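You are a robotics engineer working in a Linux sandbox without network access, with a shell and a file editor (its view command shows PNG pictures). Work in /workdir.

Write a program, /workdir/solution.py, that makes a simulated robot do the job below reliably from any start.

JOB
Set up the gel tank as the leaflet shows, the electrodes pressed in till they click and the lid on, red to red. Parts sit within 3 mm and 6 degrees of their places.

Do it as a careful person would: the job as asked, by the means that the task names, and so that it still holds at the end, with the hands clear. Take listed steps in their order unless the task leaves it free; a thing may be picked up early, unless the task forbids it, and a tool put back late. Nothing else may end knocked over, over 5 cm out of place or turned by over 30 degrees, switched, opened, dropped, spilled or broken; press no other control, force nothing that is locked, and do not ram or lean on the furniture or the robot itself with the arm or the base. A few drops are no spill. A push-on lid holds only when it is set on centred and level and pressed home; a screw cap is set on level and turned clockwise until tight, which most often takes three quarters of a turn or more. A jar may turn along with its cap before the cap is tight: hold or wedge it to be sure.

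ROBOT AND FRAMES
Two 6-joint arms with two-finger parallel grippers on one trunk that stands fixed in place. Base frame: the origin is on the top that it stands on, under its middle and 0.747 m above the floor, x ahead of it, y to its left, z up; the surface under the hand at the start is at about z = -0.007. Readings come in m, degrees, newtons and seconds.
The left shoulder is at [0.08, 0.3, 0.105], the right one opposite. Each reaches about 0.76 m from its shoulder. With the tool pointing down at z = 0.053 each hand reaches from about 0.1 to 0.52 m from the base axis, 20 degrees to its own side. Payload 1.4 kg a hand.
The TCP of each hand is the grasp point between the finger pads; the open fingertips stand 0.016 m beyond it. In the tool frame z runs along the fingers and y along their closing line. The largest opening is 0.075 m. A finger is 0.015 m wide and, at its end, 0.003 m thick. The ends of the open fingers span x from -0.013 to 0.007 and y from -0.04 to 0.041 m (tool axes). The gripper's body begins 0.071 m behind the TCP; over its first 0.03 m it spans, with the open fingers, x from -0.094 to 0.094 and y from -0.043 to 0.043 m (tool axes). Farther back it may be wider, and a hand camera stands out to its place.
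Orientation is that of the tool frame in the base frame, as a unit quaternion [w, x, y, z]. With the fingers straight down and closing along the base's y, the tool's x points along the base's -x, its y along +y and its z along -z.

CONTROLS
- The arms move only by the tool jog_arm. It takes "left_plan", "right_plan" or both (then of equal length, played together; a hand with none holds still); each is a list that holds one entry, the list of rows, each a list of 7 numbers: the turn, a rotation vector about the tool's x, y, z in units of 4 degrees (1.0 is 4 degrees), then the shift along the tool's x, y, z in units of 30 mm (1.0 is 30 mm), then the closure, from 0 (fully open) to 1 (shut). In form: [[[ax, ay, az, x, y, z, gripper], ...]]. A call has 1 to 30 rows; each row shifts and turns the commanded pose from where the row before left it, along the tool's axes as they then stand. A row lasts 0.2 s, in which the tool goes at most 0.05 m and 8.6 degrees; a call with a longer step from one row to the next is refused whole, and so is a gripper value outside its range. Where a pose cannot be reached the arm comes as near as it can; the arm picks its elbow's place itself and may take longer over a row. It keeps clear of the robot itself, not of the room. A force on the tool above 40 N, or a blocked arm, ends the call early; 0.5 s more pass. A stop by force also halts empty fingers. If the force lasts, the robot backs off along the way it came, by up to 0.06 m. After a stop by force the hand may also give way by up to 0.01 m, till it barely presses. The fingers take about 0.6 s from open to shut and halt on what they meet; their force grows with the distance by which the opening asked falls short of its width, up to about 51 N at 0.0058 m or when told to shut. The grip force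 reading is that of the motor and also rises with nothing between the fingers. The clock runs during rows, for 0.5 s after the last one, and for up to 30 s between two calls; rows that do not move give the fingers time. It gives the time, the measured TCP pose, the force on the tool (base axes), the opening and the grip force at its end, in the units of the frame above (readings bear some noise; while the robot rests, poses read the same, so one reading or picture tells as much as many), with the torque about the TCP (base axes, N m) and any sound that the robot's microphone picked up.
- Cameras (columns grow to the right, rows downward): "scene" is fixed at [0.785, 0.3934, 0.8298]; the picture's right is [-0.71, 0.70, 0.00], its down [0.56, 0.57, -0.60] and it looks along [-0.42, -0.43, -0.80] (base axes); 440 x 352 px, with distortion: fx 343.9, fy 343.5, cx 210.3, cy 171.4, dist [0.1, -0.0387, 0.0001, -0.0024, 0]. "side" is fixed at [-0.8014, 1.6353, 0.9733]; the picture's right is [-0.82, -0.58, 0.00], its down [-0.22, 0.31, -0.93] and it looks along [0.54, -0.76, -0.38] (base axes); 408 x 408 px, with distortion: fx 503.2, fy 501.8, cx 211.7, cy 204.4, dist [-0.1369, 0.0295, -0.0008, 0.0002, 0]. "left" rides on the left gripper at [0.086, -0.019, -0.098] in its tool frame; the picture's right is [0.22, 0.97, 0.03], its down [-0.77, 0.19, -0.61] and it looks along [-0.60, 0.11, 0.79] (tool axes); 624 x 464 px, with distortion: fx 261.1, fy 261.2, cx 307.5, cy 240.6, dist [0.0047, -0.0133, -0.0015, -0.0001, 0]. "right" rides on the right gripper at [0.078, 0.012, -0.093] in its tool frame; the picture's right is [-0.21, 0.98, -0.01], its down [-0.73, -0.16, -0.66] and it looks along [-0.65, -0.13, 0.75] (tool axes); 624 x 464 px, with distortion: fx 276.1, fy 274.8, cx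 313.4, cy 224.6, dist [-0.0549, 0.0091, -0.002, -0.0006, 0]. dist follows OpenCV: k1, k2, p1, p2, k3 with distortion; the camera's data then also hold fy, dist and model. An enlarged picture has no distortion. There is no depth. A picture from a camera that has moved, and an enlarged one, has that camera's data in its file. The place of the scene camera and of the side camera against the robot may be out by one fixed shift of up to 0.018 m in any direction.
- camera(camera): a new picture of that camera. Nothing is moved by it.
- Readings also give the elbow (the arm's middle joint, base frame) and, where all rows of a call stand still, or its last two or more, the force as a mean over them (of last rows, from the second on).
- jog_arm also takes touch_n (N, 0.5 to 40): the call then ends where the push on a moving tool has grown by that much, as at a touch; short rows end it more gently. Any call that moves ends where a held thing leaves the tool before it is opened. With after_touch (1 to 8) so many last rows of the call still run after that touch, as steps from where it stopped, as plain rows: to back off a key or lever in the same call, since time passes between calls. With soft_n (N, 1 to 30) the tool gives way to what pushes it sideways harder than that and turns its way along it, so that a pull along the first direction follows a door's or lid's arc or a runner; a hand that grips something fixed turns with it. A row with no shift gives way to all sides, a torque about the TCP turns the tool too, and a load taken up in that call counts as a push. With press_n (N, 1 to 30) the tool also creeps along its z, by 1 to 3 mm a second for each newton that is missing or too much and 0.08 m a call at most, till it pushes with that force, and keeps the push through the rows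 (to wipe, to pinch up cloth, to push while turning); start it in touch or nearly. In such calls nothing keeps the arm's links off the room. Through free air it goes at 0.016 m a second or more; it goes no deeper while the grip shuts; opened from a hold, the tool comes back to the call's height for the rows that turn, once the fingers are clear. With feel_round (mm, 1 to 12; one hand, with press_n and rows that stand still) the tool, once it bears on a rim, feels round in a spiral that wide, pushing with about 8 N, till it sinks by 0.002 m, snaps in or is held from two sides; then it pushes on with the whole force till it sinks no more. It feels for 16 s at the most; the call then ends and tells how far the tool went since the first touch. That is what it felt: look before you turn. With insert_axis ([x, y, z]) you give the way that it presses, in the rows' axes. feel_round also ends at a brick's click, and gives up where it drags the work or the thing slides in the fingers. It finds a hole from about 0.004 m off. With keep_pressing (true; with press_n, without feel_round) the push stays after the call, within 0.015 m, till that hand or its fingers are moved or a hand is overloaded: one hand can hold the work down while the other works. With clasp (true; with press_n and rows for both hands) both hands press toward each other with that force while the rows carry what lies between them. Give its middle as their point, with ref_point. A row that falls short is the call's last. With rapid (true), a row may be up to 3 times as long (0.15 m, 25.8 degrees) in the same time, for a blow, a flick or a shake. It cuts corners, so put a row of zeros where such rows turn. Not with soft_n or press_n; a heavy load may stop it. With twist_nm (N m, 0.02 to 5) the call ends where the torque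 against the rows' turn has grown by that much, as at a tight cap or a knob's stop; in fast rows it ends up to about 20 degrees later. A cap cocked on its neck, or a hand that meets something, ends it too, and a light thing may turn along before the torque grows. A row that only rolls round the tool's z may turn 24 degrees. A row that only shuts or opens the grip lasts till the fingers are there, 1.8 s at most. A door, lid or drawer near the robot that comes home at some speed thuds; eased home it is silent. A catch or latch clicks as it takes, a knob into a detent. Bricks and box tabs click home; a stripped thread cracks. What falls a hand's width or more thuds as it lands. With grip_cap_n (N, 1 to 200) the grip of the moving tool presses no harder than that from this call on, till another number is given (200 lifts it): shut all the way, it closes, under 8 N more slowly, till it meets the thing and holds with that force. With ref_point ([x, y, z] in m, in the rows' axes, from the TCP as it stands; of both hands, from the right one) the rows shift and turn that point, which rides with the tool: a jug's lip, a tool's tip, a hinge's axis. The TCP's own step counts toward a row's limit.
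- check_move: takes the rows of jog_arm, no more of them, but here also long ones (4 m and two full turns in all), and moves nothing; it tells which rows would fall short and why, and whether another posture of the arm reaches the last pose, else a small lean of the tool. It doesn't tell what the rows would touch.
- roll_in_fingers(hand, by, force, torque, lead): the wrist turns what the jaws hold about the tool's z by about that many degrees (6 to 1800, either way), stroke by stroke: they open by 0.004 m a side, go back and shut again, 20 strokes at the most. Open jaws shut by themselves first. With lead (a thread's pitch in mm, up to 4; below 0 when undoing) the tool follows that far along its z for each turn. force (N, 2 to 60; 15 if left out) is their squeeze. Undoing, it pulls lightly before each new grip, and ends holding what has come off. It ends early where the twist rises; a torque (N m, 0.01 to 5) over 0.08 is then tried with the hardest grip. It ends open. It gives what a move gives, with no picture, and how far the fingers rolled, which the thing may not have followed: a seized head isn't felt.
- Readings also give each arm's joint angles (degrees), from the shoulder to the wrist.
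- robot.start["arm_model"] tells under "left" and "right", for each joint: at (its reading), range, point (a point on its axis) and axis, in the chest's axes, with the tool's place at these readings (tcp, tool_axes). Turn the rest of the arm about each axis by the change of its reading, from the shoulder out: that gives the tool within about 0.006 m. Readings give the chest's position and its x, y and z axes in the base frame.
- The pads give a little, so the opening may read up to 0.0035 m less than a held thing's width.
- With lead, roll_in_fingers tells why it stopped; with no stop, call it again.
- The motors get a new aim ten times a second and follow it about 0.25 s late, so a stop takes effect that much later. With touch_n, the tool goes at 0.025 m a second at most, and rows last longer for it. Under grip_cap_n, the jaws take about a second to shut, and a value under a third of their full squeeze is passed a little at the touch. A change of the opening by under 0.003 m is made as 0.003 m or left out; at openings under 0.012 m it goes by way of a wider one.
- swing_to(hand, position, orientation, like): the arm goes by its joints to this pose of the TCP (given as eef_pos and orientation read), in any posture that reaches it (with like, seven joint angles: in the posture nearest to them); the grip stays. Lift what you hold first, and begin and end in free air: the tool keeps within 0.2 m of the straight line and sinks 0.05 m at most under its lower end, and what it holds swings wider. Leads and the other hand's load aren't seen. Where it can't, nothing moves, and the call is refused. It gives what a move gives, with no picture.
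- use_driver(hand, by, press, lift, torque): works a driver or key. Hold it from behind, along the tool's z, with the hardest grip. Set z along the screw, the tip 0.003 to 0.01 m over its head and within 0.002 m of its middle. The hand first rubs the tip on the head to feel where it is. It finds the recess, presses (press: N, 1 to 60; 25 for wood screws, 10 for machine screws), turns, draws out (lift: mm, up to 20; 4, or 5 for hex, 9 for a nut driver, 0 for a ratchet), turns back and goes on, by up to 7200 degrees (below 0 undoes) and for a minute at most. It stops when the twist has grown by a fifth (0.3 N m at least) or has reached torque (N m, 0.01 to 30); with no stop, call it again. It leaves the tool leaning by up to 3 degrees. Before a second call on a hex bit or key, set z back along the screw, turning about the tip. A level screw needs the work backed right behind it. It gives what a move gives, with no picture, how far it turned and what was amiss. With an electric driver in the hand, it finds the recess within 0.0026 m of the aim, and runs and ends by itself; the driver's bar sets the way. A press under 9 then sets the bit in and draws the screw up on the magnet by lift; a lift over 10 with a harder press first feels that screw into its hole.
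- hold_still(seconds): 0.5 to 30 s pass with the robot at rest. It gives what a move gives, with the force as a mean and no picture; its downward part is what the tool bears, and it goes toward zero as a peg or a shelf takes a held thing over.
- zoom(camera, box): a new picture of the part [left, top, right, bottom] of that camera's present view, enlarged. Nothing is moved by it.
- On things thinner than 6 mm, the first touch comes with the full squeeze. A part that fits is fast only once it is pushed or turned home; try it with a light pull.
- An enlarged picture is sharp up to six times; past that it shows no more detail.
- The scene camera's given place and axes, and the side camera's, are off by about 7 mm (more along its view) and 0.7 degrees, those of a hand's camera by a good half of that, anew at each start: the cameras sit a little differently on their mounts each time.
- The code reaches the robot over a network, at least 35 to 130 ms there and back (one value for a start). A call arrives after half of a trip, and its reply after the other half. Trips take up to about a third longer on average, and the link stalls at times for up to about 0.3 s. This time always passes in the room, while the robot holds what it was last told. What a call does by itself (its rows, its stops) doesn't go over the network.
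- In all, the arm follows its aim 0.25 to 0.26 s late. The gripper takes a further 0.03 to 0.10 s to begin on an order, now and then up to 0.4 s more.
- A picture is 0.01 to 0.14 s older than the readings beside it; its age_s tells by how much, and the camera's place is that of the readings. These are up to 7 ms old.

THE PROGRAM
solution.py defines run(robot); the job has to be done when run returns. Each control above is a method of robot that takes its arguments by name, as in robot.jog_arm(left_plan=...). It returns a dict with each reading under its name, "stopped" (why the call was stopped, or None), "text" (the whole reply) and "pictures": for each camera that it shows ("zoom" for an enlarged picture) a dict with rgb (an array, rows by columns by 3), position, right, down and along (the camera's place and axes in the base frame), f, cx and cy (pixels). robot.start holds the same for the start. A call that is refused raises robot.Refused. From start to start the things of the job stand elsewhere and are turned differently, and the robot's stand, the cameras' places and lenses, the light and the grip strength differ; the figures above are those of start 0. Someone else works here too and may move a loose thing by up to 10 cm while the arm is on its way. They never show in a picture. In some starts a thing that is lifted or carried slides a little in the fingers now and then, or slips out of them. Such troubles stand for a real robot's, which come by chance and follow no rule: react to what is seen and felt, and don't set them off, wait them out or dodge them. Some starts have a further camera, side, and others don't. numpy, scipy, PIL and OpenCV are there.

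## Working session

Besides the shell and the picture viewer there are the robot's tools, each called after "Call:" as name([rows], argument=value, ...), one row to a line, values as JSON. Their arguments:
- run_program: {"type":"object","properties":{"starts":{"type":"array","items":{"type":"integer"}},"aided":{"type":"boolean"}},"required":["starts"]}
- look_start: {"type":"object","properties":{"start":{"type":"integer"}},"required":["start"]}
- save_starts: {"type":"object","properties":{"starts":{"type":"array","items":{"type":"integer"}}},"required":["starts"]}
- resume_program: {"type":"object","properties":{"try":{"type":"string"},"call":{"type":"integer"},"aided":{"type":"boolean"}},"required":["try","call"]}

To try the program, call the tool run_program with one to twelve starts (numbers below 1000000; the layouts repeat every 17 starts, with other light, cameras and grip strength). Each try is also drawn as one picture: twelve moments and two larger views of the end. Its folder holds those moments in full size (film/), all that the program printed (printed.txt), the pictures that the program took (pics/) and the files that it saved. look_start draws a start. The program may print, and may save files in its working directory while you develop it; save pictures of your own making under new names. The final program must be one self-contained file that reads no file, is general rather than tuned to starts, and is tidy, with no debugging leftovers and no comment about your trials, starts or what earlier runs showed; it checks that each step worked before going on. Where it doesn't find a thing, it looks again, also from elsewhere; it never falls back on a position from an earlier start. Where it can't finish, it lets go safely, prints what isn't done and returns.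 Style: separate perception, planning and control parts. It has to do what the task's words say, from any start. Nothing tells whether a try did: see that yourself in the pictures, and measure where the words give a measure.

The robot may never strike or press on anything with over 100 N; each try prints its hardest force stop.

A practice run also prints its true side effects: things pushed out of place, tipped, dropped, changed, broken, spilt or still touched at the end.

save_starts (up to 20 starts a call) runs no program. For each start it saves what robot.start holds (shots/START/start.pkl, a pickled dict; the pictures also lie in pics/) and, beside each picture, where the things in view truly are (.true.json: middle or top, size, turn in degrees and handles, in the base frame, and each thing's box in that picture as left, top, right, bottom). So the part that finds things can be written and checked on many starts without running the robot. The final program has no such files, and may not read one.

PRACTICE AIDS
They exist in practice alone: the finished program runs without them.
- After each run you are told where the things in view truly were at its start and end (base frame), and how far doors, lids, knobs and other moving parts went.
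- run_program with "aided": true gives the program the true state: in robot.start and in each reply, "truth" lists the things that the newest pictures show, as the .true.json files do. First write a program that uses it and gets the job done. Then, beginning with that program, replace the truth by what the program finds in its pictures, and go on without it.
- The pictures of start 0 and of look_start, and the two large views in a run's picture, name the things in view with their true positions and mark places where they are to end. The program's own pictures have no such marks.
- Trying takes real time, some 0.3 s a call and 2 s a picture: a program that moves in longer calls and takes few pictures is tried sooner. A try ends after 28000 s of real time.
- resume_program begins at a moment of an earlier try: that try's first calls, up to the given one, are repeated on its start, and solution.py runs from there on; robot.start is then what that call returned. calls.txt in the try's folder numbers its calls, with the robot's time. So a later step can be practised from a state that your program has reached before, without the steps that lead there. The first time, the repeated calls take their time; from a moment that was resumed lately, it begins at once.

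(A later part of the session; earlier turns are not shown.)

Call:
run_program(starts=[20005,21026,22047,23068,24072,25093,26114,27135,28156,29177,30198,31219], aided=false)

```text
start 20005: the program ran to its end; ended at 478 s after 410 calls; force stops 0; side effects: none; picture: runs/035_start20005/film.png
truly, at the start (base frame, m): gel tray middle [0.5, -0.296, 0.023], turned 15.0 degrees; casting gate middle [0.384, -0.429, 0.027], turned -65.0 degrees; casting gate middle [0.39, -0.46, 0.027], turned 99.0 degrees; blue gel comb middle [0.282, -0.41, 0.028], turned -88.0 degrees; green gel comb middle [0.28, -0.322, 0.028], turned -89.0 degrees; orange gel comb middle [0.272, -0.352, 0.024], turned 83.0 degrees; gel tank lid middle [0.391, 0.091, 0.031], turned 98.0 degrees; black electrode middle [0.268, 0.106, 0.04], turned -88.0 degrees; red electrode middle [0.269, 0.043, 0.04], turned 92.0 degrees; teal lab t-shirt middle [0.318, 0.378, 0.042], its own corners (two of the hem, then the upper outer ends) [[0.356, 0.476, -0.002], [0.339, 0.445, -0.002], [0.274, 0.474, 0.028], [0.288, 0.473, 0.001]], the middle of its top edge [0.298, 0.318, 0.075], 13% lying open; gel tank leaflet middle [0.599, 0.188, 0.129], turned -90.0 degrees; vacuum manifold kit board middle [0.503, 0.109, -0.177], turned -88.0 degrees; gel tank middle [0.281, -0.142, 0.029], turned -88.0 degrees; gel tank kit board middle [0.335, -0.14, 0.012], turned -88.0 degrees
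truly, at the end (base frame, m): gel tray middle [0.281, -0.142, 0.049], turned 91.0 degrees; casting gate middle [0.279, -0.086, 0.05], turned -88.0 degrees; casting gate middle [0.282, -0.198, 0.05], turned 92.0 degrees; blue gel comb middle [0.281, -0.112, 0.053], turned -89.0 degrees; green gel comb middle [0.282, -0.142, 0.053], turned -89.0 degrees; orange gel comb middle [0.283, -0.171, 0.053], turned 91.0 degrees; gel tank lid middle [0.281, -0.143, 0.072], turned -88.0 degrees; black electrode middle [0.279, -0.053, 0.052], turned -88.0 degrees; red electrode middle [0.284, -0.231, 0.052], turned 92.0 degrees; teal lab t-shirt middle [0.317, 0.378, 0.042], its own corners (two of the hem, then the upper outer ends) [[0.356, 0.476, -0.002], [0.339, 0.445, -0.002], [0.275, 0.474, 0.027], [0.288, 0.473, 0.001]], the middle of its top edge [0.297, 0.318, 0.075], 13% lying open; gel tank middle [0.281, -0.142, 0.029], turned -88.0 degrees; gel tank kit board middle [0.335, -0.14, 0.012], turned -88.0 degrees; gel tank leaflet middle [0.599, 0.188, 0.129], turned -90.0 degrees
Trouble with the first gate: stopped in row 4 (right hand): the held thing left the tool; the commanded pose is now the measured one.

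start 21026: the program ran to its end; ended at 484 s after 402 calls; force stops 0; side effects: none; picture: runs/035_start21026/film.png
truly, at the start (base frame, m): gel tray middle [0.366, -0.6, 0.02], turned 172.0 degrees; casting gate middle [0.35, -0.452, 0.028], turned -74.0 degrees; casting gate middle [0.365, -0.479, 0.028], turned 116.0 degrees; blue gel comb middle [0.237, -0.425, 0.029], turned -92.0 degrees; green gel comb middle [0.221, -0.348, 0.025], turned 92.0 degrees; orange gel comb middle [0.246, -0.381, 0.025], turned 103.0 degrees; gel tank lid middle [0.389, 0.0, 0.032], turned 95.0 degrees; black electrode middle [0.253, 0.069, 0.04], turned -92.0 degrees; red electrode middle [0.251, 0.008, 0.04], turned 88.0 degrees; teal lab t-shirt middle [0.317, 0.348, 0.045], its own corners (two of the hem, then the upper outer ends) [[0.362, 0.444, 0.001], [0.343, 0.413, 0.001], [0.28, 0.446, 0.03], [0.294, 0.444, 0.003]], the middle of its top edge [0.294, 0.29, 0.078], 13% lying open; gel tank leaflet middle [0.588, 0.152, 0.132], turned -86.0 degrees; manifold base middle [0.552, 0.058, -0.144], turned -92.0 degrees; vacuum manifold kit board middle [0.486, 0.068, -0.175], turned -92.0 degrees
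truly, at the end (base frame, m): gel tray middle [0.252, -0.169, 0.05], turned -92.0 degrees; casting gate middle [0.254, -0.116, 0.051], turned -92.0 degrees; casting gate middle [0.251, -0.222, 0.051], turned 88.0 degrees; blue gel comb middle [0.254, -0.141, 0.053], turned -93.0 degrees; green gel comb middle [0.251, -0.17, 0.053], turned 88.0 degrees; orange gel comb middle [0.252, -0.198, 0.053], turned 88.0 degrees; gel tank lid middle [0.252, -0.169, 0.072], turned -92.0 degrees; black electrode middle [0.255, -0.084, 0.052], turned -92.0 degrees; red electrode middle [0.249, -0.254, 0.052], turned 88.0 degrees; teal lab t-shirt middle [0.317, 0.347, 0.044], its own corners (two of the hem, then the upper outer ends) [[0.362, 0.444, 0.001], [0.343, 0.413, 0.001], [0.28, 0.445, 0.029], [0.294, 0.444, 0.003]], the middle of its top edge [0.292, 0.285, 0.074], 13% lying open; gel tank middle [0.252, -0.169, 0.03], turned -92.0 degrees; gel tank kit board middle [0.303, -0.171, 0.014], turned -92.0 degrees; gel tank leaflet middle [0.588, 0.152, 0.132], turned -86.0 degrees
Trouble with the lid: stopped in row 3 (right hand): the held thing left the tool; the commanded pose is now the measured one.

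start 22047: the program ran to its end; ended at 417 s after 384 calls; force stops 0; side effects: none; picture: runs/035_start22047/film.png
truly, at the start (base frame, m): gel tray middle [0.463, -0.218, 0.019], turned -68.0 degrees; casting gate middle [0.39, -0.331, 0.02], turned 70.0 degrees; casting gate middle [0.4, -0.37, 0.02], turned 96.0 degrees; blue gel comb middle [0.283, -0.333, 0.021], turned -88.0 degrees; green gel comb middle [0.282, -0.289, 0.021], turned 92.0 degrees; orange gel comb middle [0.273, -0.256, 0.017], turned 95.0 degrees; gel tank lid middle [0.43, 0.013, 0.025], turned -81.0 degrees; black electrode middle [0.266, 0.184, 0.033], turned -88.0 degrees; red electrode middle [0.28, 0.135, 0.033], turned 97.0 degrees; teal lab t-shirt middle [0.313, 0.455, 0.036], its own corners (two of the hem, then the upper outer ends) [[0.351, 0.554, -0.008], [0.335, 0.523, -0.008], [0.27, 0.551, 0.021], [0.284, 0.55, -0.006]], the middle of its top edge [0.293, 0.396, 0.069], 12% lying open; gel tank leaflet middle [0.615, 0.222, 0.123], turned -90.0 degrees; gel tank kit board middle [0.335, -0.063, 0.006], turned -88.0 degrees; gel tank middle [0.281, -0.065, 0.022], turned -88.0 degrees; vacuum manifold kit board middle [0.501, 0.188, -0.184], turned -88.0 degrees
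truly, at the end (base frame, m): gel tray middle [0.281, -0.065, 0.043], turned -88.0 degrees; casting gate middle [0.28, -0.009, 0.044], turned 92.0 degrees; casting gate middle [0.283, -0.12, 0.044], turned 92.0 degrees; blue gel comb middle [0.281, -0.036, 0.047], turned -88.0 degrees; green gel comb middle [0.282, -0.065, 0.047], turned 91.0 degrees; orange gel comb middle [0.283, -0.094, 0.047], turned 91.0 degrees; gel tank lid middle [0.282, -0.065, 0.066], turned -88.0 degrees; black electrode middle [0.278, 0.024, 0.045], turned -88.0 degrees; red electrode middle [0.284, -0.153, 0.045], turned 92.0 degrees; teal lab t-shirt middle [0.313, 0.455, 0.036], its own corners (two of the hem, then the upper outer ends) [[0.351, 0.554, -0.008], [0.335, 0.523, -0.008], [0.27, 0.551, 0.021], [0.284, 0.55, -0.006]], the middle of its top edge [0.293, 0.396, 0.069], 12% lying open; gel tank middle [0.281, -0.065, 0.022], turned -88.0 degrees; gel tank kit board middle [0.335, -0.063, 0.006], turned -88.0 degrees; gel tank leaflet middle [0.615, 0.222, 0.123], turned -90.0 degrees

start 23068: the program ran to its end; ended at 487 s after 424 calls; force stops 0; side effects: none; picture: runs/035_start23068/film.png
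truly, at the start (base frame, m): gel tray middle [0.374, -0.316, 0.027], turned 55.0 degrees; casting gate middle [0.33, -0.472, 0.028], turned 63.0 degrees; casting gate middle [0.335, -0.527, 0.028], turned 87.0 degrees; blue gel comb middle [0.211, -0.464, 0.029], turned -93.0 degrees; green gel comb middle [0.215, -0.375, 0.029], turned 87.0 degrees; orange gel comb middle [0.228, -0.4, 0.025], turned 89.0 degrees; gel tank lid middle [0.396, 0.013, 0.032], turned 76.0 degrees; black electrode middle [0.239, 0.058, 0.041], turned -93.0 degrees; red electrode middle [0.238, 0.012, 0.041], turned 82.0 degrees; teal lab t-shirt middle [0.311, 0.322, 0.043], its own corners (two of the hem, then the upper outer ends) [[0.358, 0.417, -0.001], [0.339, 0.387, -0.001], [0.277, 0.421, 0.028], [0.29, 0.419, 0.001]], the middle of its top edge [0.286, 0.264, 0.075], 12% lying open; gel tank leaflet middle [0.597, 0.08, 0.13], turned -93.0 degrees; teal sample box right side middle [0.199, -0.564, -0.186], turned to 0.0 degrees (shut 90.0, open 0.0); yellow tube case middle [0.169, -0.647, -0.178], turned -38.0 degrees; teal sample box front wall middle [0.122, -0.446, -0.186], turned to -0.0 degrees (shut 90.0, open 0.0); teal sample box middle [0.206, -0.45, -0.186], turned -93.0 degrees; teal sample box right back ear middle [0.283, -0.569, -0.186], turned to 0.0 degrees (shut 90.0, open 0.0)
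truly, at the end (base frame, m): gel tray middle [0.233, -0.193, 0.051], turned 87.0 degrees; casting gate middle [0.23, -0.25, 0.052], turned 87.0 degrees; casting gate middle [0.235, -0.137, 0.052], turned 87.0 degrees; blue gel comb middle [0.235, -0.163, 0.054], turned -93.0 degrees; green gel comb middle [0.233, -0.192, 0.054], turned 87.0 degrees; orange gel comb middle [0.23, -0.222, 0.054], turned 87.0 degrees; gel tank lid middle [0.231, -0.194, 0.074], turned -93.0 degrees; black electrode middle [0.237, -0.104, 0.053], turned -93.0 degrees; red electrode middle [0.227, -0.283, 0.053], turned 87.0 degrees; teal lab t-shirt middle [0.311, 0.321, 0.042], its own corners (two of the hem, then the upper outer ends) [[0.358, 0.417, -0.001], [0.339, 0.387, -0.001], [0.277, 0.42, 0.027], [0.29, 0.418, 0.001]], the middle of its top edge [0.285, 0.261, 0.072], 13% lying open; gel tank middle [0.232, -0.193, 0.03], turned -93.0 degrees; gel tank kit board middle [0.286, -0.196, 0.013], turned -93.0 degrees; gel tank leaflet middle [0.597, 0.08, 0.13], turned -93.0 degrees
truly, parts that move: teal sample box right side turns from 90 (shut) to 0 (open) degrees: 0 at the start, 0 to 0 on the way, 0 at the end; teal sample box front wall turns from 90 (shut) to 0 (open) degrees: -0 at the start, -0 to -0 on the way, -0 at the end; teal sample box right back ear turns from 90 (shut) to 0 (open) degrees: 0 at the start, 0 to 0 on the way, 0 at the end; teal sample box left front ear turns from 90 (shut) to 0 (open) degrees: -0 at the start, -0 to -0 on the way, -0 at the end; teal sample box back wall turns from 90 (shut) to 0 (open) degrees: -0 at the start, -0 to -0 on the way, -0 at the end; teal sample box lid turns from 90 (shut) to 0 (open) degrees: -0 at the start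, -0 to -0 on the way, -0 at the end; teal sample box right lid wing turns from 90 (shut) to 0 (open) degrees: 0 at the start, 0 to 0 on the way, 0 at the end; teal sample box inner wall turns from 90 (shut) to 0 (open) degrees: 0 at the start, 0 to 0 on the way, 0 at the end

start 24072: the program ran to its end; ended at 478 s after 412 calls; force stops 0; side effects: none; picture: runs/035_start24072/film.png
truly, at the start (base frame, m): gel tray middle [0.552, -0.187, 0.014], turned -122.0 degrees; casting gate middle [0.438, -0.297, 0.022], turned 109.0 degrees; casting gate middle [0.432, -0.371, 0.022], turned 111.0 degrees; blue gel comb middle [0.323, -0.316, 0.023], turned -83.0 degrees; green gel comb middle [0.332, -0.257, 0.019], turned 105.0 degrees; orange gel comb middle [0.306, -0.245, 0.019], turned 108.0 degrees; gel tank lid middle [0.432, 0.017, 0.026], turned -93.0 degrees; black electrode middle [0.263, 0.176, 0.034], turned -83.0 degrees; red electrode middle [0.271, 0.116, 0.034], turned 97.0 degrees; gel tank leaflet middle [0.605, 0.253, 0.126], turned -84.0 degrees; teal lab t-shirt middle [0.283, 0.461, 0.039], its own corners (two of the hem, then the upper outer ends) [[0.313, 0.563, -0.005], [0.299, 0.53, -0.006], [0.232, 0.552, 0.024], [0.246, 0.553, -0.003]], the middle of its top edge [0.269, 0.4, 0.072], 12% lying open; gel tank kit board middle [0.35, -0.054, 0.008], turned -83.0 degrees; gel tank middle [0.299, -0.06, 0.024], turned -83.0 degrees; vacuum manifold kit board middle [0.494, 0.211, -0.181], turned -83.0 degrees
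truly, at the end (base frame, m): gel tray middle [0.299, -0.06, 0.043], turned -83.0 degrees; casting gate middle [0.305, -0.113, 0.044], turned 97.0 degrees; casting gate middle [0.292, -0.006, 0.044], turned 97.0 degrees; blue gel comb middle [0.296, -0.033, 0.047], turned -83.0 degrees; green gel comb middle [0.299, -0.06, 0.047], turned 97.0 degrees; orange gel comb middle [0.302, -0.088, 0.047], turned 97.0 degrees; gel tank lid middle [0.298, -0.061, 0.065], turned -83.0 degrees; black electrode middle [0.289, 0.025, 0.046], turned -83.0 degrees; red electrode middle [0.309, -0.144, 0.046], turned 97.0 degrees; teal lab t-shirt middle [0.283, 0.461, 0.039], its own corners (two of the hem, then the upper outer ends) [[0.313, 0.563, -0.005], [0.299, 0.53, -0.006], [0.232, 0.552, 0.024], [0.246, 0.553, -0.003]], the middle of its top edge [0.269, 0.4, 0.072], 12% lying open; gel tank middle [0.299, -0.06, 0.024], turned -83.0 degrees; gel tank kit board middle [0.35, -0.054, 0.008], turned -83.0 degrees; gel tank leaflet middle [0.605, 0.253, 0.126], turned -84.0 degrees

start 25093: the program ran to its end; ended at 405 s after 351 calls; force stops 0; side effects: none; picture: runs/035_start25093/film.png
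truly, at the start (base frame, m): gel tray middle [0.359, -0.267, 0.02], turned 92.0 degrees; casting gate middle [0.36, -0.456, 0.021], turned -67.0 degrees; casting gate middle [0.33, -0.516, 0.021], turned 80.0 degrees; blue gel comb middle [0.219, -0.439, 0.022], turned -94.0 degrees; green gel comb middle [0.205, -0.39, 0.018], turned 75.0 degrees; orange gel comb middle [0.224, -0.353, 0.022], turned 86.0 degrees; gel tank lid middle [0.366, 0.053, 0.026], turned -94.0 degrees; black electrode middle [0.253, 0.067, 0.034], turned -94.0 degrees; red electrode middle [0.257, 0.021, 0.034], turned 84.0 degrees; teal lab t-shirt middle [0.327, 0.337, 0.037], its own corners (two of the hem, then the upper outer ends) [[0.375, 0.432, -0.007], [0.355, 0.402, -0.007], [0.293, 0.437, 0.022], [0.307, 0.434, -0.005]], the middle of its top edge [0.302, 0.28, 0.07], 13% lying open; gel tank leaflet middle [0.584, 0.093, 0.124], turned -100.0 degrees; yellow tube case middle [0.195, -0.652, -0.183], turned -94.0 degrees; small gel pack middle [0.093, -0.607, -0.184]; teal sample box right front ear middle [0.117, -0.542, -0.192], turned to -0.0 degrees (shut 90.0, open 0.0); teal sample box front wall middle [0.127, -0.428, -0.192], turned to -0.0 degrees (shut 90.0, open 0.0); teal sample box wall top middle [0.102, -0.426, -0.192], turned to -0.0 degrees (shut 90.0, open 0.0)
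truly, at the end (base frame, m): gel tray middle [0.243, -0.178, 0.043], turned -94.0 degrees; casting gate middle [0.239, -0.232, 0.044], turned -94.0 degrees; casting gate middle [0.247, -0.123, 0.044], turned 86.0 degrees; blue gel comb middle [0.246, -0.149, 0.047], turned -94.0 degrees; green gel comb middle [0.243, -0.178, 0.047], turned 86.0 degrees; orange gel comb middle [0.242, -0.207, 0.047], turned 86.0 degrees; gel tank lid middle [0.242, -0.178, 0.066], turned -94.0 degrees; black electrode middle [0.249, -0.09, 0.045], turned 86.0 degrees; red electrode middle [0.237, -0.264, 0.045], turned 86.0 degrees; teal lab t-shirt middle [0.327, 0.337, 0.037], its own corners (two of the hem, then the upper outer ends) [[0.375, 0.431, -0.007], [0.355, 0.402, -0.007], [0.293, 0.437, 0.022], [0.307, 0.434, -0.004]], the middle of its top edge [0.301, 0.28, 0.071], 13% lying open; gel tank middle [0.243, -0.177, 0.023], turned -94.0 degrees; gel tank kit board middle [0.295, -0.181, 0.007], turned -94.0 degrees; gel tank leaflet middle [0.584, 0.093, 0.124], turned -100.0 degrees
truly, parts that move: teal sample box right front ear turns from 90 (shut) to 0 (open) degrees: -0 at the start, -0 to -0 on the way, -0 at the end; teal sample box front wall turns from 90 (shut) to 0 (open) degrees: -0 at the start, -0 to -0 on the way, -0 at the end; teal sample box wall top turns from 90 (shut) to 0 (open) degrees: -0 at the start, -0 to -0 on the way, -0 at the end; teal sample box left front ear turns from 90 (shut) to 0 (open) degrees: -0 at the start, -0 to -0 on the way, -0 at the end; teal sample box inner wall turns from 90 (shut) to 0 (open) degrees: 0 at the start, 0 to 0 on the way, 0 at the end

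start 26114: the program ran to its end; ended at 457 s after 417 calls; force stops 0; side effects: none; picture: runs/035_start26114/film.png
truly, at the start (base frame, m): gel tray middle [0.427, -0.318, 0.02], turned -170.0 degrees; casting gate middle [0.373, -0.47, 0.021], turned 89.0 degrees; casting gate middle [0.384, -0.51, 0.021], turned 62.0 degrees; blue gel comb middle [0.249, -0.453, 0.022], turned -91.0 degrees; green gel comb middle [0.251, -0.367, 0.022], turned 89.0 degrees; orange gel comb middle [0.265, -0.385, 0.018], turned 89.0 degrees; gel tank lid middle [0.38, 0.031, 0.025], turned 97.0 degrees; black electrode middle [0.261, 0.054, 0.033], turned -91.0 degrees; red electrode middle [0.259, -0.008, 0.033], turned 89.0 degrees; teal lab t-shirt middle [0.322, 0.327, 0.037], its own corners (two of the hem, then the upper outer ends) [[0.366, 0.424, -0.007], [0.348, 0.393, -0.007], [0.285, 0.425, 0.022], [0.298, 0.424, -0.005]], the middle of its top edge [0.3, 0.27, 0.07], 13% lying open; gel tank leaflet middle [0.579, 0.097, 0.124], turned -94.0 degrees; yellow tube case middle [0.246, -0.638, -0.184], turned -96.0 degrees; small gel pack middle [0.123, -0.648, -0.185]; orange tube case middle [0.38, -0.665, -0.184], turned -90.0 degrees
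truly, at the end (base frame, m): gel tray middle [0.262, -0.19, 0.043], turned -91.0 degrees; casting gate middle [0.264, -0.135, 0.044], turned 89.0 degrees; casting gate middle [0.261, -0.245, 0.044], turned 89.0 degrees; blue gel comb middle [0.262, -0.162, 0.046], turned -91.0 degrees; green gel comb middle [0.263, -0.191, 0.046], turned 88.0 degrees; orange gel comb middle [0.262, -0.219, 0.046], turned 89.0 degrees; gel tank lid middle [0.262, -0.19, 0.065], turned -91.0 degrees; black electrode middle [0.264, -0.103, 0.045], turned -91.0 degrees; red electrode middle [0.26, -0.277, 0.045], turned 89.0 degrees; teal lab t-shirt middle [0.322, 0.327, 0.037], its own corners (two of the hem, then the upper outer ends) [[0.366, 0.424, -0.007], [0.348, 0.393, -0.008], [0.285, 0.425, 0.022], [0.298, 0.423, -0.005]], the middle of its top edge [0.299, 0.27, 0.07], 12% lying open; gel tank middle [0.262, -0.19, 0.023], turned -91.0 degrees; gel tank kit board middle [0.314, -0.191, 0.006], turned -91.0 degrees; gel tank leaflet middle [0.579, 0.097, 0.124], turned -94.0 degrees

start 27135: the program ran to its end; ended at 501 s after 423 calls; force stops 0; side effects: none; picture: runs/035_start27135/film.png
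truly, at the start (base frame, m): gel tray middle [0.561, -0.551, 0.014], turned 154.0 degrees; casting gate middle [0.422, -0.433, 0.023], turned 63.0 degrees; casting gate middle [0.434, -0.481, 0.023], turned 95.0 degrees; blue gel comb middle [0.3, -0.435, 0.024], turned -85.0 degrees; green gel comb middle [0.296, -0.355, 0.02], turned 95.0 degrees; orange gel comb middle [0.278, -0.381, 0.02], turned -93.0 degrees; gel tank lid middle [0.388, 0.091, 0.027], turned 95.0 degrees; black electrode middle [0.258, 0.092, 0.036], turned -85.0 degrees; red electrode middle [0.263, 0.028, 0.036], turned 95.0 degrees; teal lab t-shirt middle [0.295, 0.36, 0.038], its own corners (two of the hem, then the upper outer ends) [[0.329, 0.461, -0.006], [0.313, 0.428, -0.007], [0.247, 0.454, 0.023], [0.261, 0.453, -0.004]], the middle of its top edge [0.278, 0.3, 0.071], 12% lying open; gel tank leaflet middle [0.576, 0.185, 0.125], turned -89.0 degrees
truly, at the end (base frame, m): gel tray middle [0.285, -0.161, 0.046], turned -86.0 degrees; casting gate middle [0.281, -0.104, 0.047], turned 95.0 degrees; casting gate middle [0.29, -0.218, 0.047], turned 94.0 degrees; blue gel comb middle [0.284, -0.131, 0.05], turned -86.0 degrees; green gel comb middle [0.286, -0.161, 0.05], turned 94.0 degrees; orange gel comb middle [0.288, -0.191, 0.05], turned -86.0 degrees; gel tank lid middle [0.285, -0.162, 0.069], turned -85.0 degrees; black electrode middle [0.278, -0.07, 0.048], turned 95.0 degrees; red electrode middle [0.292, -0.251, 0.048], turned 94.0 degrees; teal lab t-shirt middle [0.295, 0.36, 0.038], its own corners (two of the hem, then the upper outer ends) [[0.329, 0.461, -0.006], [0.313, 0.428, -0.007], [0.248, 0.454, 0.022], [0.261, 0.453, -0.004]], the middle of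 its top edge [0.278, 0.301, 0.071], 12% lying open; gel tank middle [0.285, -0.161, 0.025], turned -85.0 degrees; gel tank kit board middle [0.34, -0.156, 0.008], turned -85.0 degrees; gel tank leaflet middle [0.576, 0.185, 0.125], turned -89.0 degrees

start 28156: the program ran to its end; ended at 516 s after 411 calls; force stops 0; side effects: none; picture: runs/035_start28156/film.png
truly, at the start (base frame, m): gel tray middle [0.476, -0.252, 0.023], turned -55.0 degrees; casting gate middle [0.375, -0.391, 0.026], turned -120.0 degrees; casting gate middle [0.399, -0.43, 0.026], turned 83.0 degrees; blue gel comb middle [0.268, -0.385, 0.027], turned -91.0 degrees; green gel comb middle [0.26, -0.314, 0.023], turned 99.0 degrees; orange gel comb middle [0.269, -0.341, 0.027], turned 89.0 degrees; gel tank lid middle [0.429, 0.107, 0.03], turned 104.0 degrees; black electrode middle [0.28, 0.137, 0.038], turned -91.0 degrees; red electrode middle [0.288, 0.084, 0.038], turned 101.0 degrees; teal lab t-shirt middle [0.343, 0.402, 0.04], its own corners (two of the hem, then the upper outer ends) [[0.387, 0.499, -0.003], [0.369, 0.469, -0.003], [0.306, 0.501, 0.026], [0.319, 0.499, -0.001]], the middle of its top edge [0.32, 0.343, 0.073], 13% lying open; gel tank kit board middle [0.335, -0.116, 0.011], turned -91.0 degrees; gel tank middle [0.281, -0.115, 0.028], turned -91.0 degrees; gel tank leaflet middle [0.632, 0.155, 0.128], turned -92.0 degrees; vacuum manifold kit board middle [0.516, 0.125, -0.179], turned -91.0 degrees; manifold base middle [0.579, 0.116, -0.15], turned -91.0 degrees
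truly, at the end (base frame, m): gel tray middle [0.281, -0.115, 0.048], turned 88.0 degrees; casting gate middle [0.28, -0.171, 0.049], turned -91.0 degrees; casting gate middle [0.283, -0.058, 0.049], turned 89.0 degrees; blue gel comb middle [0.281, -0.085, 0.052], turned -92.0 degrees; green gel comb middle [0.282, -0.115, 0.052], turned 88.0 degrees; orange gel comb middle [0.281, -0.145, 0.052], turned 88.0 degrees; gel tank lid middle [0.281, -0.115, 0.071], turned -91.0 degrees; black electrode middle [0.283, -0.025, 0.051], turned -91.0 degrees; red electrode middle [0.279, -0.204, 0.051], turned 89.0 degrees; teal lab t-shirt middle [0.343, 0.402, 0.04], its own corners (two of the hem, then the upper outer ends) [[0.387, 0.499, -0.003], [0.369, 0.469, -0.003], [0.306, 0.5, 0.025], [0.319, 0.499, -0.001]], the middle of its top edge [0.32, 0.343, 0.072], 13% lying open; gel tank middle [0.281, -0.115, 0.028], turned -91.0 degrees; gel tank kit board middle [0.335, -0.116, 0.011], turned -91.0 degrees; gel tank leaflet middle [0.632, 0.155, 0.128], turned -92.0 degrees

start 29177: the program ran to its end; ended at 457 s after 412 calls; force stops 0; side effects: none; picture: runs/035_start29177/film.png
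truly, at the start (base frame, m): gel tray middle [0.499, -0.221, 0.025], turned -94.0 degrees; casting gate middle [0.44, -0.423, 0.029], turned -47.0 degrees; casting gate middle [0.443, -0.474, 0.029], turned 96.0 degrees; blue gel comb middle [0.315, -0.433, 0.03], turned -84.0 degrees; green gel comb middle [0.307, -0.348, 0.03], turned 96.0 degrees; orange gel comb middle [0.303, -0.38, 0.026], turned 95.0 degrees; gel tank lid middle [0.428, 0.028, 0.033], turned 103.0 degrees; black electrode middle [0.266, 0.066, 0.041], turned -84.0 degrees; red electrode middle [0.276, 0.014, 0.041], turned 109.0 degrees; teal lab t-shirt middle [0.294, 0.348, 0.045], its own corners (two of the hem, then the upper outer ends) [[0.326, 0.449, 0.001], [0.311, 0.416, 0.001], [0.245, 0.44, 0.03], [0.259, 0.44, 0.003]], the middle of its top edge [0.278, 0.287, 0.078], 12% lying open; gel tank kit board middle [0.348, -0.168, 0.014], turned -84.0 degrees; gel tank middle [0.296, -0.173, 0.031], turned -84.0 degrees; gel tank leaflet middle [0.603, 0.158, 0.132], turned -84.0 degrees; vacuum manifold kit board middle [0.498, 0.093, -0.174], turned -84.0 degrees
truly, at the end (base frame, m): gel tray middle [0.296, -0.173, 0.05], turned 95.0 degrees; casting gate middle [0.292, -0.119, 0.051], turned -84.0 degrees; casting gate middle [0.302, -0.227, 0.051], turned 95.0 degrees; blue gel comb middle [0.294, -0.145, 0.054], turned -85.0 degrees; green gel comb middle [0.296, -0.173, 0.054], turned 95.0 degrees; orange gel comb middle [0.3, -0.201, 0.054], turned 95.0 degrees; gel tank lid middle [0.296, -0.174, 0.073], turned -84.0 degrees; black electrode middle [0.288, -0.087, 0.053], turned -84.0 degrees; red electrode middle [0.305, -0.259, 0.053], turned 95.0 degrees; teal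 lab t-shirt middle [0.294, 0.348, 0.045], its own corners (two of the hem, then the upper outer ends) [[0.326, 0.449, 0.001], [0.311, 0.416, 0.001], [0.245, 0.44, 0.03], [0.259, 0.44, 0.003]], the middle of its top edge [0.278, 0.287, 0.078], 12% lying open; gel tank middle [0.296, -0.173, 0.031], turned -84.0 degrees; gel tank kit board middle [0.348, -0.168, 0.014], turned -84.0 degrees; gel tank leaflet middle [0.603, 0.158, 0.132], turned -84.0 degrees
Trouble with the tray: the tray isn't where it was.

start 30198: the program ran to its end; ended at 503 s after 448 calls; force stops 0; side effects: none; picture: runs/035_start30198/film.png
truly, at the start (base frame, m): gel tray middle [0.518, -0.3, 0.015], turned 177.0 degrees; casting gate middle [0.406, -0.434, 0.024], turned 95.0 degrees; casting gate middle [0.403, -0.492, 0.024], turned 59.0 degrees; blue gel comb middle [0.275, -0.442, 0.025], turned -88.0 degrees; green gel comb middle [0.271, -0.367, 0.021], turned 91.0 degrees; orange gel comb middle [0.273, -0.398, 0.025], turned 92.0 degrees; gel tank lid middle [0.4, 0.067, 0.029], turned 98.0 degrees; black electrode middle [0.256, 0.074, 0.037], turned -88.0 degrees; red electrode middle [0.263, 0.027, 0.037], turned 96.0 degrees; teal lab t-shirt middle [0.303, 0.346, 0.04], its own corners (two of the hem, then the upper outer ends) [[0.341, 0.445, -0.004], [0.324, 0.413, -0.004], [0.259, 0.442, 0.025], [0.273, 0.441, -0.002]], the middle of its top edge [0.283, 0.286, 0.072], 12% lying open; gel tank leaflet middle [0.601, 0.156, 0.127], turned -91.0 degrees; gel tank middle [0.272, -0.174, 0.026], turned -88.0 degrees; gel tank kit board middle [0.325, -0.172, 0.01], turned -88.0 degrees
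truly, at the end (base frame, m): gel tray middle [0.272, -0.174, 0.047], turned -88.0 degrees; casting gate middle [0.274, -0.23, 0.048], turned 92.0 degrees; casting gate middle [0.27, -0.118, 0.048], turned 92.0 degrees; blue gel comb middle [0.27, -0.145, 0.05], turned -88.0 degrees; green gel comb middle [0.273, -0.174, 0.05], turned 92.0 degrees; orange gel comb middle [0.274, -0.203, 0.05], turned 92.0 degrees; gel tank lid middle [0.271, -0.175, 0.069], turned -88.0 degrees; black electrode middle [0.268, -0.085, 0.049], turned -88.0 degrees; red electrode middle [0.275, -0.262, 0.049], turned 92.0 degrees; teal lab t-shirt middle [0.302, 0.346, 0.04], its own corners (two of the hem, then the upper outer ends) [[0.341, 0.445, -0.004], [0.324, 0.413, -0.005], [0.259, 0.442, 0.025], [0.273, 0.441, -0.002]], the middle of its top edge [0.283, 0.286, 0.072], 12% lying open; gel tank middle [0.272, -0.174, 0.026], turned -88.0 degrees; gel tank kit board middle [0.325, -0.172, 0.01], turned -88.0 degrees; gel tank leaflet middle [0.601, 0.156, 0.127], turned -91.0 degrees
Trouble with the blue comb: stopped in row 5 (right hand): the held thing left the tool; the commanded pose is now the measured one.

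start 31219: the program ran to its end; ended at 435 s after 390 calls; force stops 0; side effects: none; picture: runs/035_start31219/film.png
truly, at the start (base frame, m): gel tray middle [0.47, -0.299, 0.023], turned 50.0 degrees; casting gate middle [0.416, -0.374, 0.024], turned 111.0 degrees; casting gate middle [0.406, -0.421, 0.024], turned 99.0 degrees; blue gel comb middle [0.282, -0.392, 0.025], turned -88.0 degrees; green gel comb middle [0.279, -0.304, 0.025], turned 92.0 degrees; orange gel comb middle [0.281, -0.348, 0.025], turned 92.0 degrees; gel tank lid middle [0.371, 0.119, 0.029], turned 96.0 degrees; black electrode middle [0.263, 0.122, 0.037], turned -88.0 degrees; red electrode middle [0.266, 0.059, 0.037], turned 92.0 degrees; teal lab t-shirt middle [0.31, 0.395, 0.04], its own corners (two of the hem, then the upper outer ends) [[0.348, 0.494, -0.004], [0.331, 0.462, -0.004], [0.266, 0.491, 0.025], [0.28, 0.49, -0.002]], the middle of its top edge [0.29, 0.336, 0.073], 12% lying open; gel tank leaflet middle [0.602, 0.215, 0.127], turned -84.0 degrees; gel tank kit board middle [0.333, -0.123, 0.01], turned -88.0 degrees; gel tank middle [0.279, -0.125, 0.026], turned -88.0 degrees
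truly, at the end (base frame, m): gel tray middle [0.28, -0.125, 0.047], turned 92.0 degrees; casting gate middle [0.282, -0.181, 0.048], turned 92.0 degrees; casting gate middle [0.277, -0.07, 0.048], turned 92.0 degrees; blue gel comb middle [0.279, -0.096, 0.05], turned -89.0 degrees; green gel comb middle [0.28, -0.126, 0.05], turned 92.0 degrees; orange gel comb middle [0.281, -0.155, 0.05], turned 92.0 degrees; gel tank lid middle [0.279, -0.126, 0.069], turned -88.0 degrees; black electrode middle [0.276, -0.037, 0.049], turned -88.0 degrees; red electrode middle [0.283, -0.213, 0.049], turned 92.0 degrees; teal lab t-shirt middle [0.31, 0.395, 0.04], its own corners (two of the hem, then the upper outer ends) [[0.348, 0.494, -0.004], [0.331, 0.462, -0.004], [0.266, 0.49, 0.024], [0.28, 0.49, -0.002]], the middle of its top edge [0.29, 0.336, 0.073], 12% lying open; gel tank middle [0.279, -0.125, 0.026], turned -88.0 degrees; gel tank kit board middle [0.333, -0.123, 0.01], turned -88.0 degrees; gel tank leaflet middle [0.602, 0.215, 0.127], turned -84.0 degrees
```

View /workdir/runs/035_start21026/film.png

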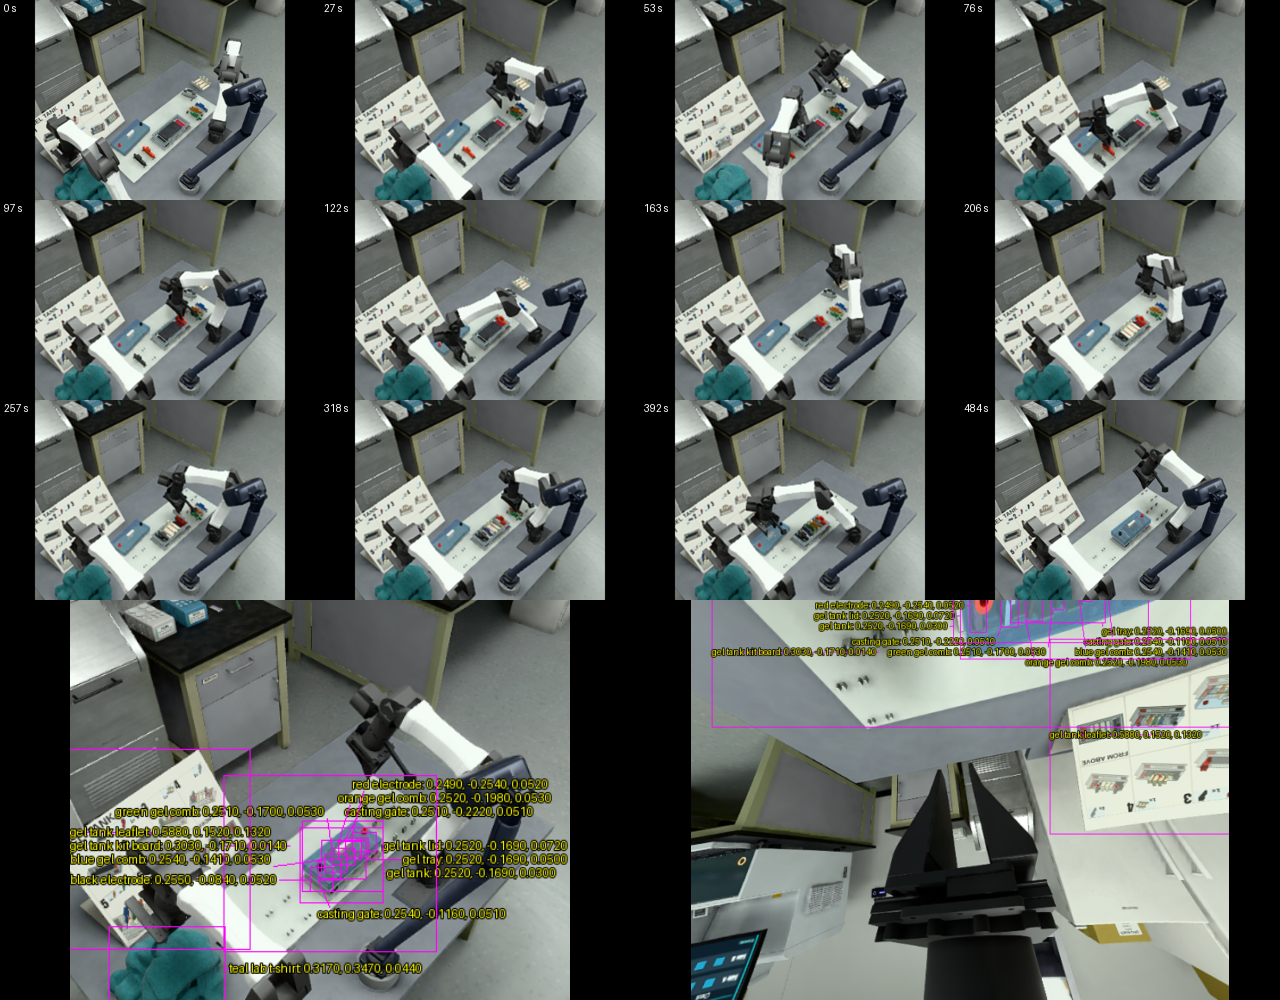

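View /workdir/runs/035_start29177/film.png

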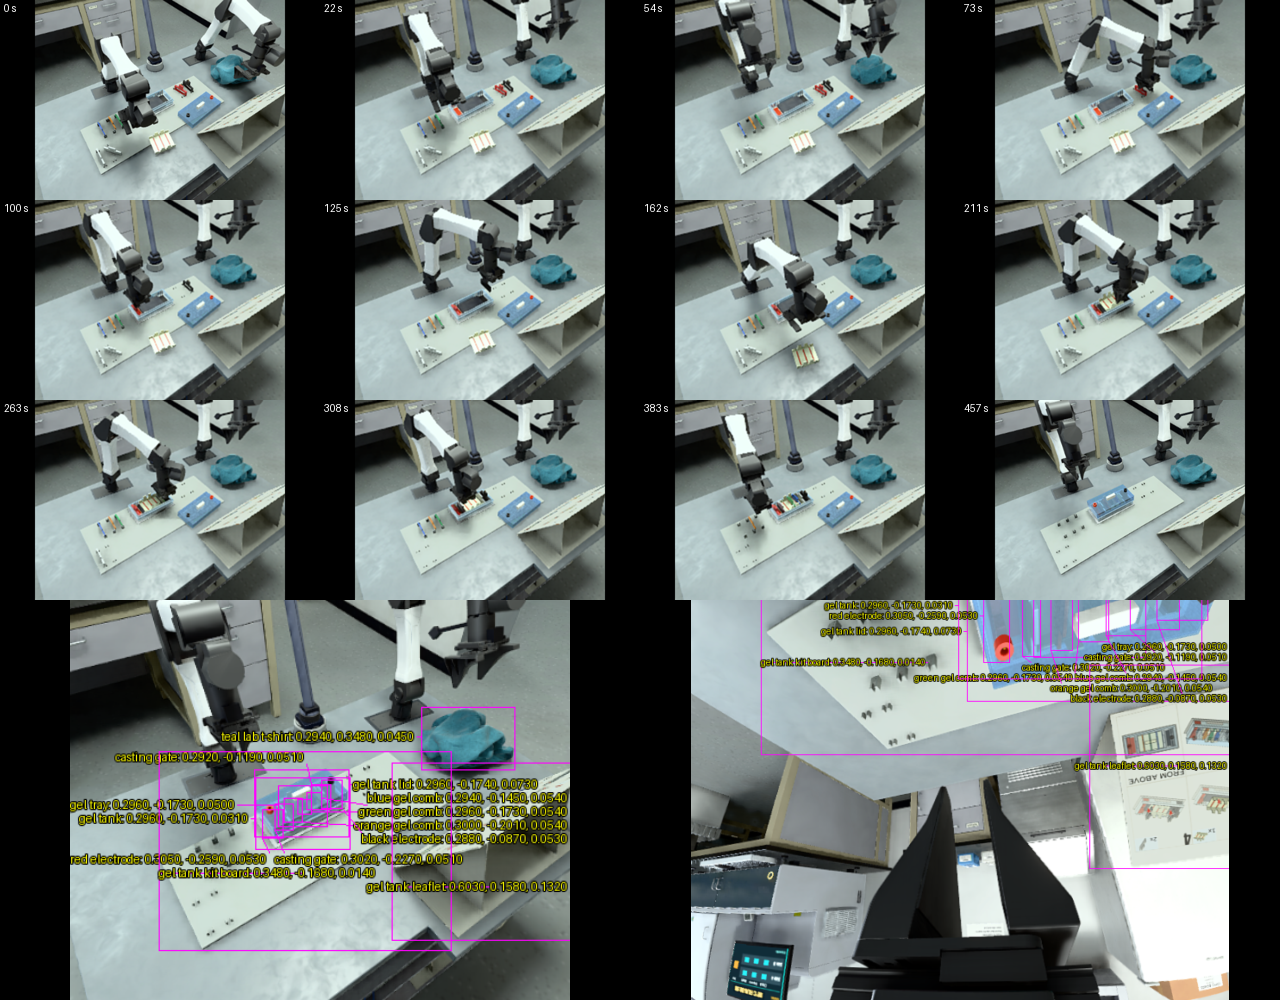

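```bash
cd /workdir && for d in runs/035_*; do echo "$d: $(grep -c -i click $d/calls.txt) $(cat $d/printed.txt | head -5)"; done; head -5 runs/035_start21026/calls.txt; grep -n "#" solution.py | grep -v "=====" | head -80
```

```text
runs/035_start20005: 0 Trouble with the first gate: stopped in row 4 (right hand): the held thing left the tool; the commanded pose is now the measured one.
runs/035_start21026: 0 Trouble with the lid: stopped in row 3 (right hand): the held thing left the tool; the commanded pose is now the measured one.
runs/035_start22047: 0 
runs/035_start23068: 0 
runs/035_start24072: 0 
runs/035_start25093: 0 
runs/035_start26114: 0 
runs/035_start27135: 0 
runs/035_start28156: 0 
runs/035_start29177: 0 Trouble with the tray: the tray isn't where it was.
runs/035_start30198: 0 Trouble with the blue comb: stopped in row 5 (right hand): the held thing left the tool; the commanded pose is now the measured one.
runs/035_start31219: 0 
1 1.6 s jog_arm
2 1.7 s camera
3 4.4 s jog_arm
4 5.8 s jog_arm
5 6.0 s camera
24:# Geometry
158:# Models of the kit and of the hand
161:# Red, green, blue and opacity.
445:# Perception: models in a single picture
448:# Turns red, green and blue into brightness and two colour differences.
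451:# Hue with its tolerance (degrees), and the ranges of saturation and of brightness against the table.
607:        # Shade and glare can undo a moderate difference in brightness, but hardly one in colour.
807:# Perception: one belief about the things and the arms
1264:# Perception: the leaflet
1290:# Planning
1298:# A hand that takes a part over comes straight from so many millimetres off, with this gap to each finger.
1389:    # ---- Grips ----
1603:    # ---- Ways ----
1636:    # ---- Viewpoints ----
1697:# Control
1935:    # Where to aim next (millimetres along and across the tank) while a part lands on an edge.
```

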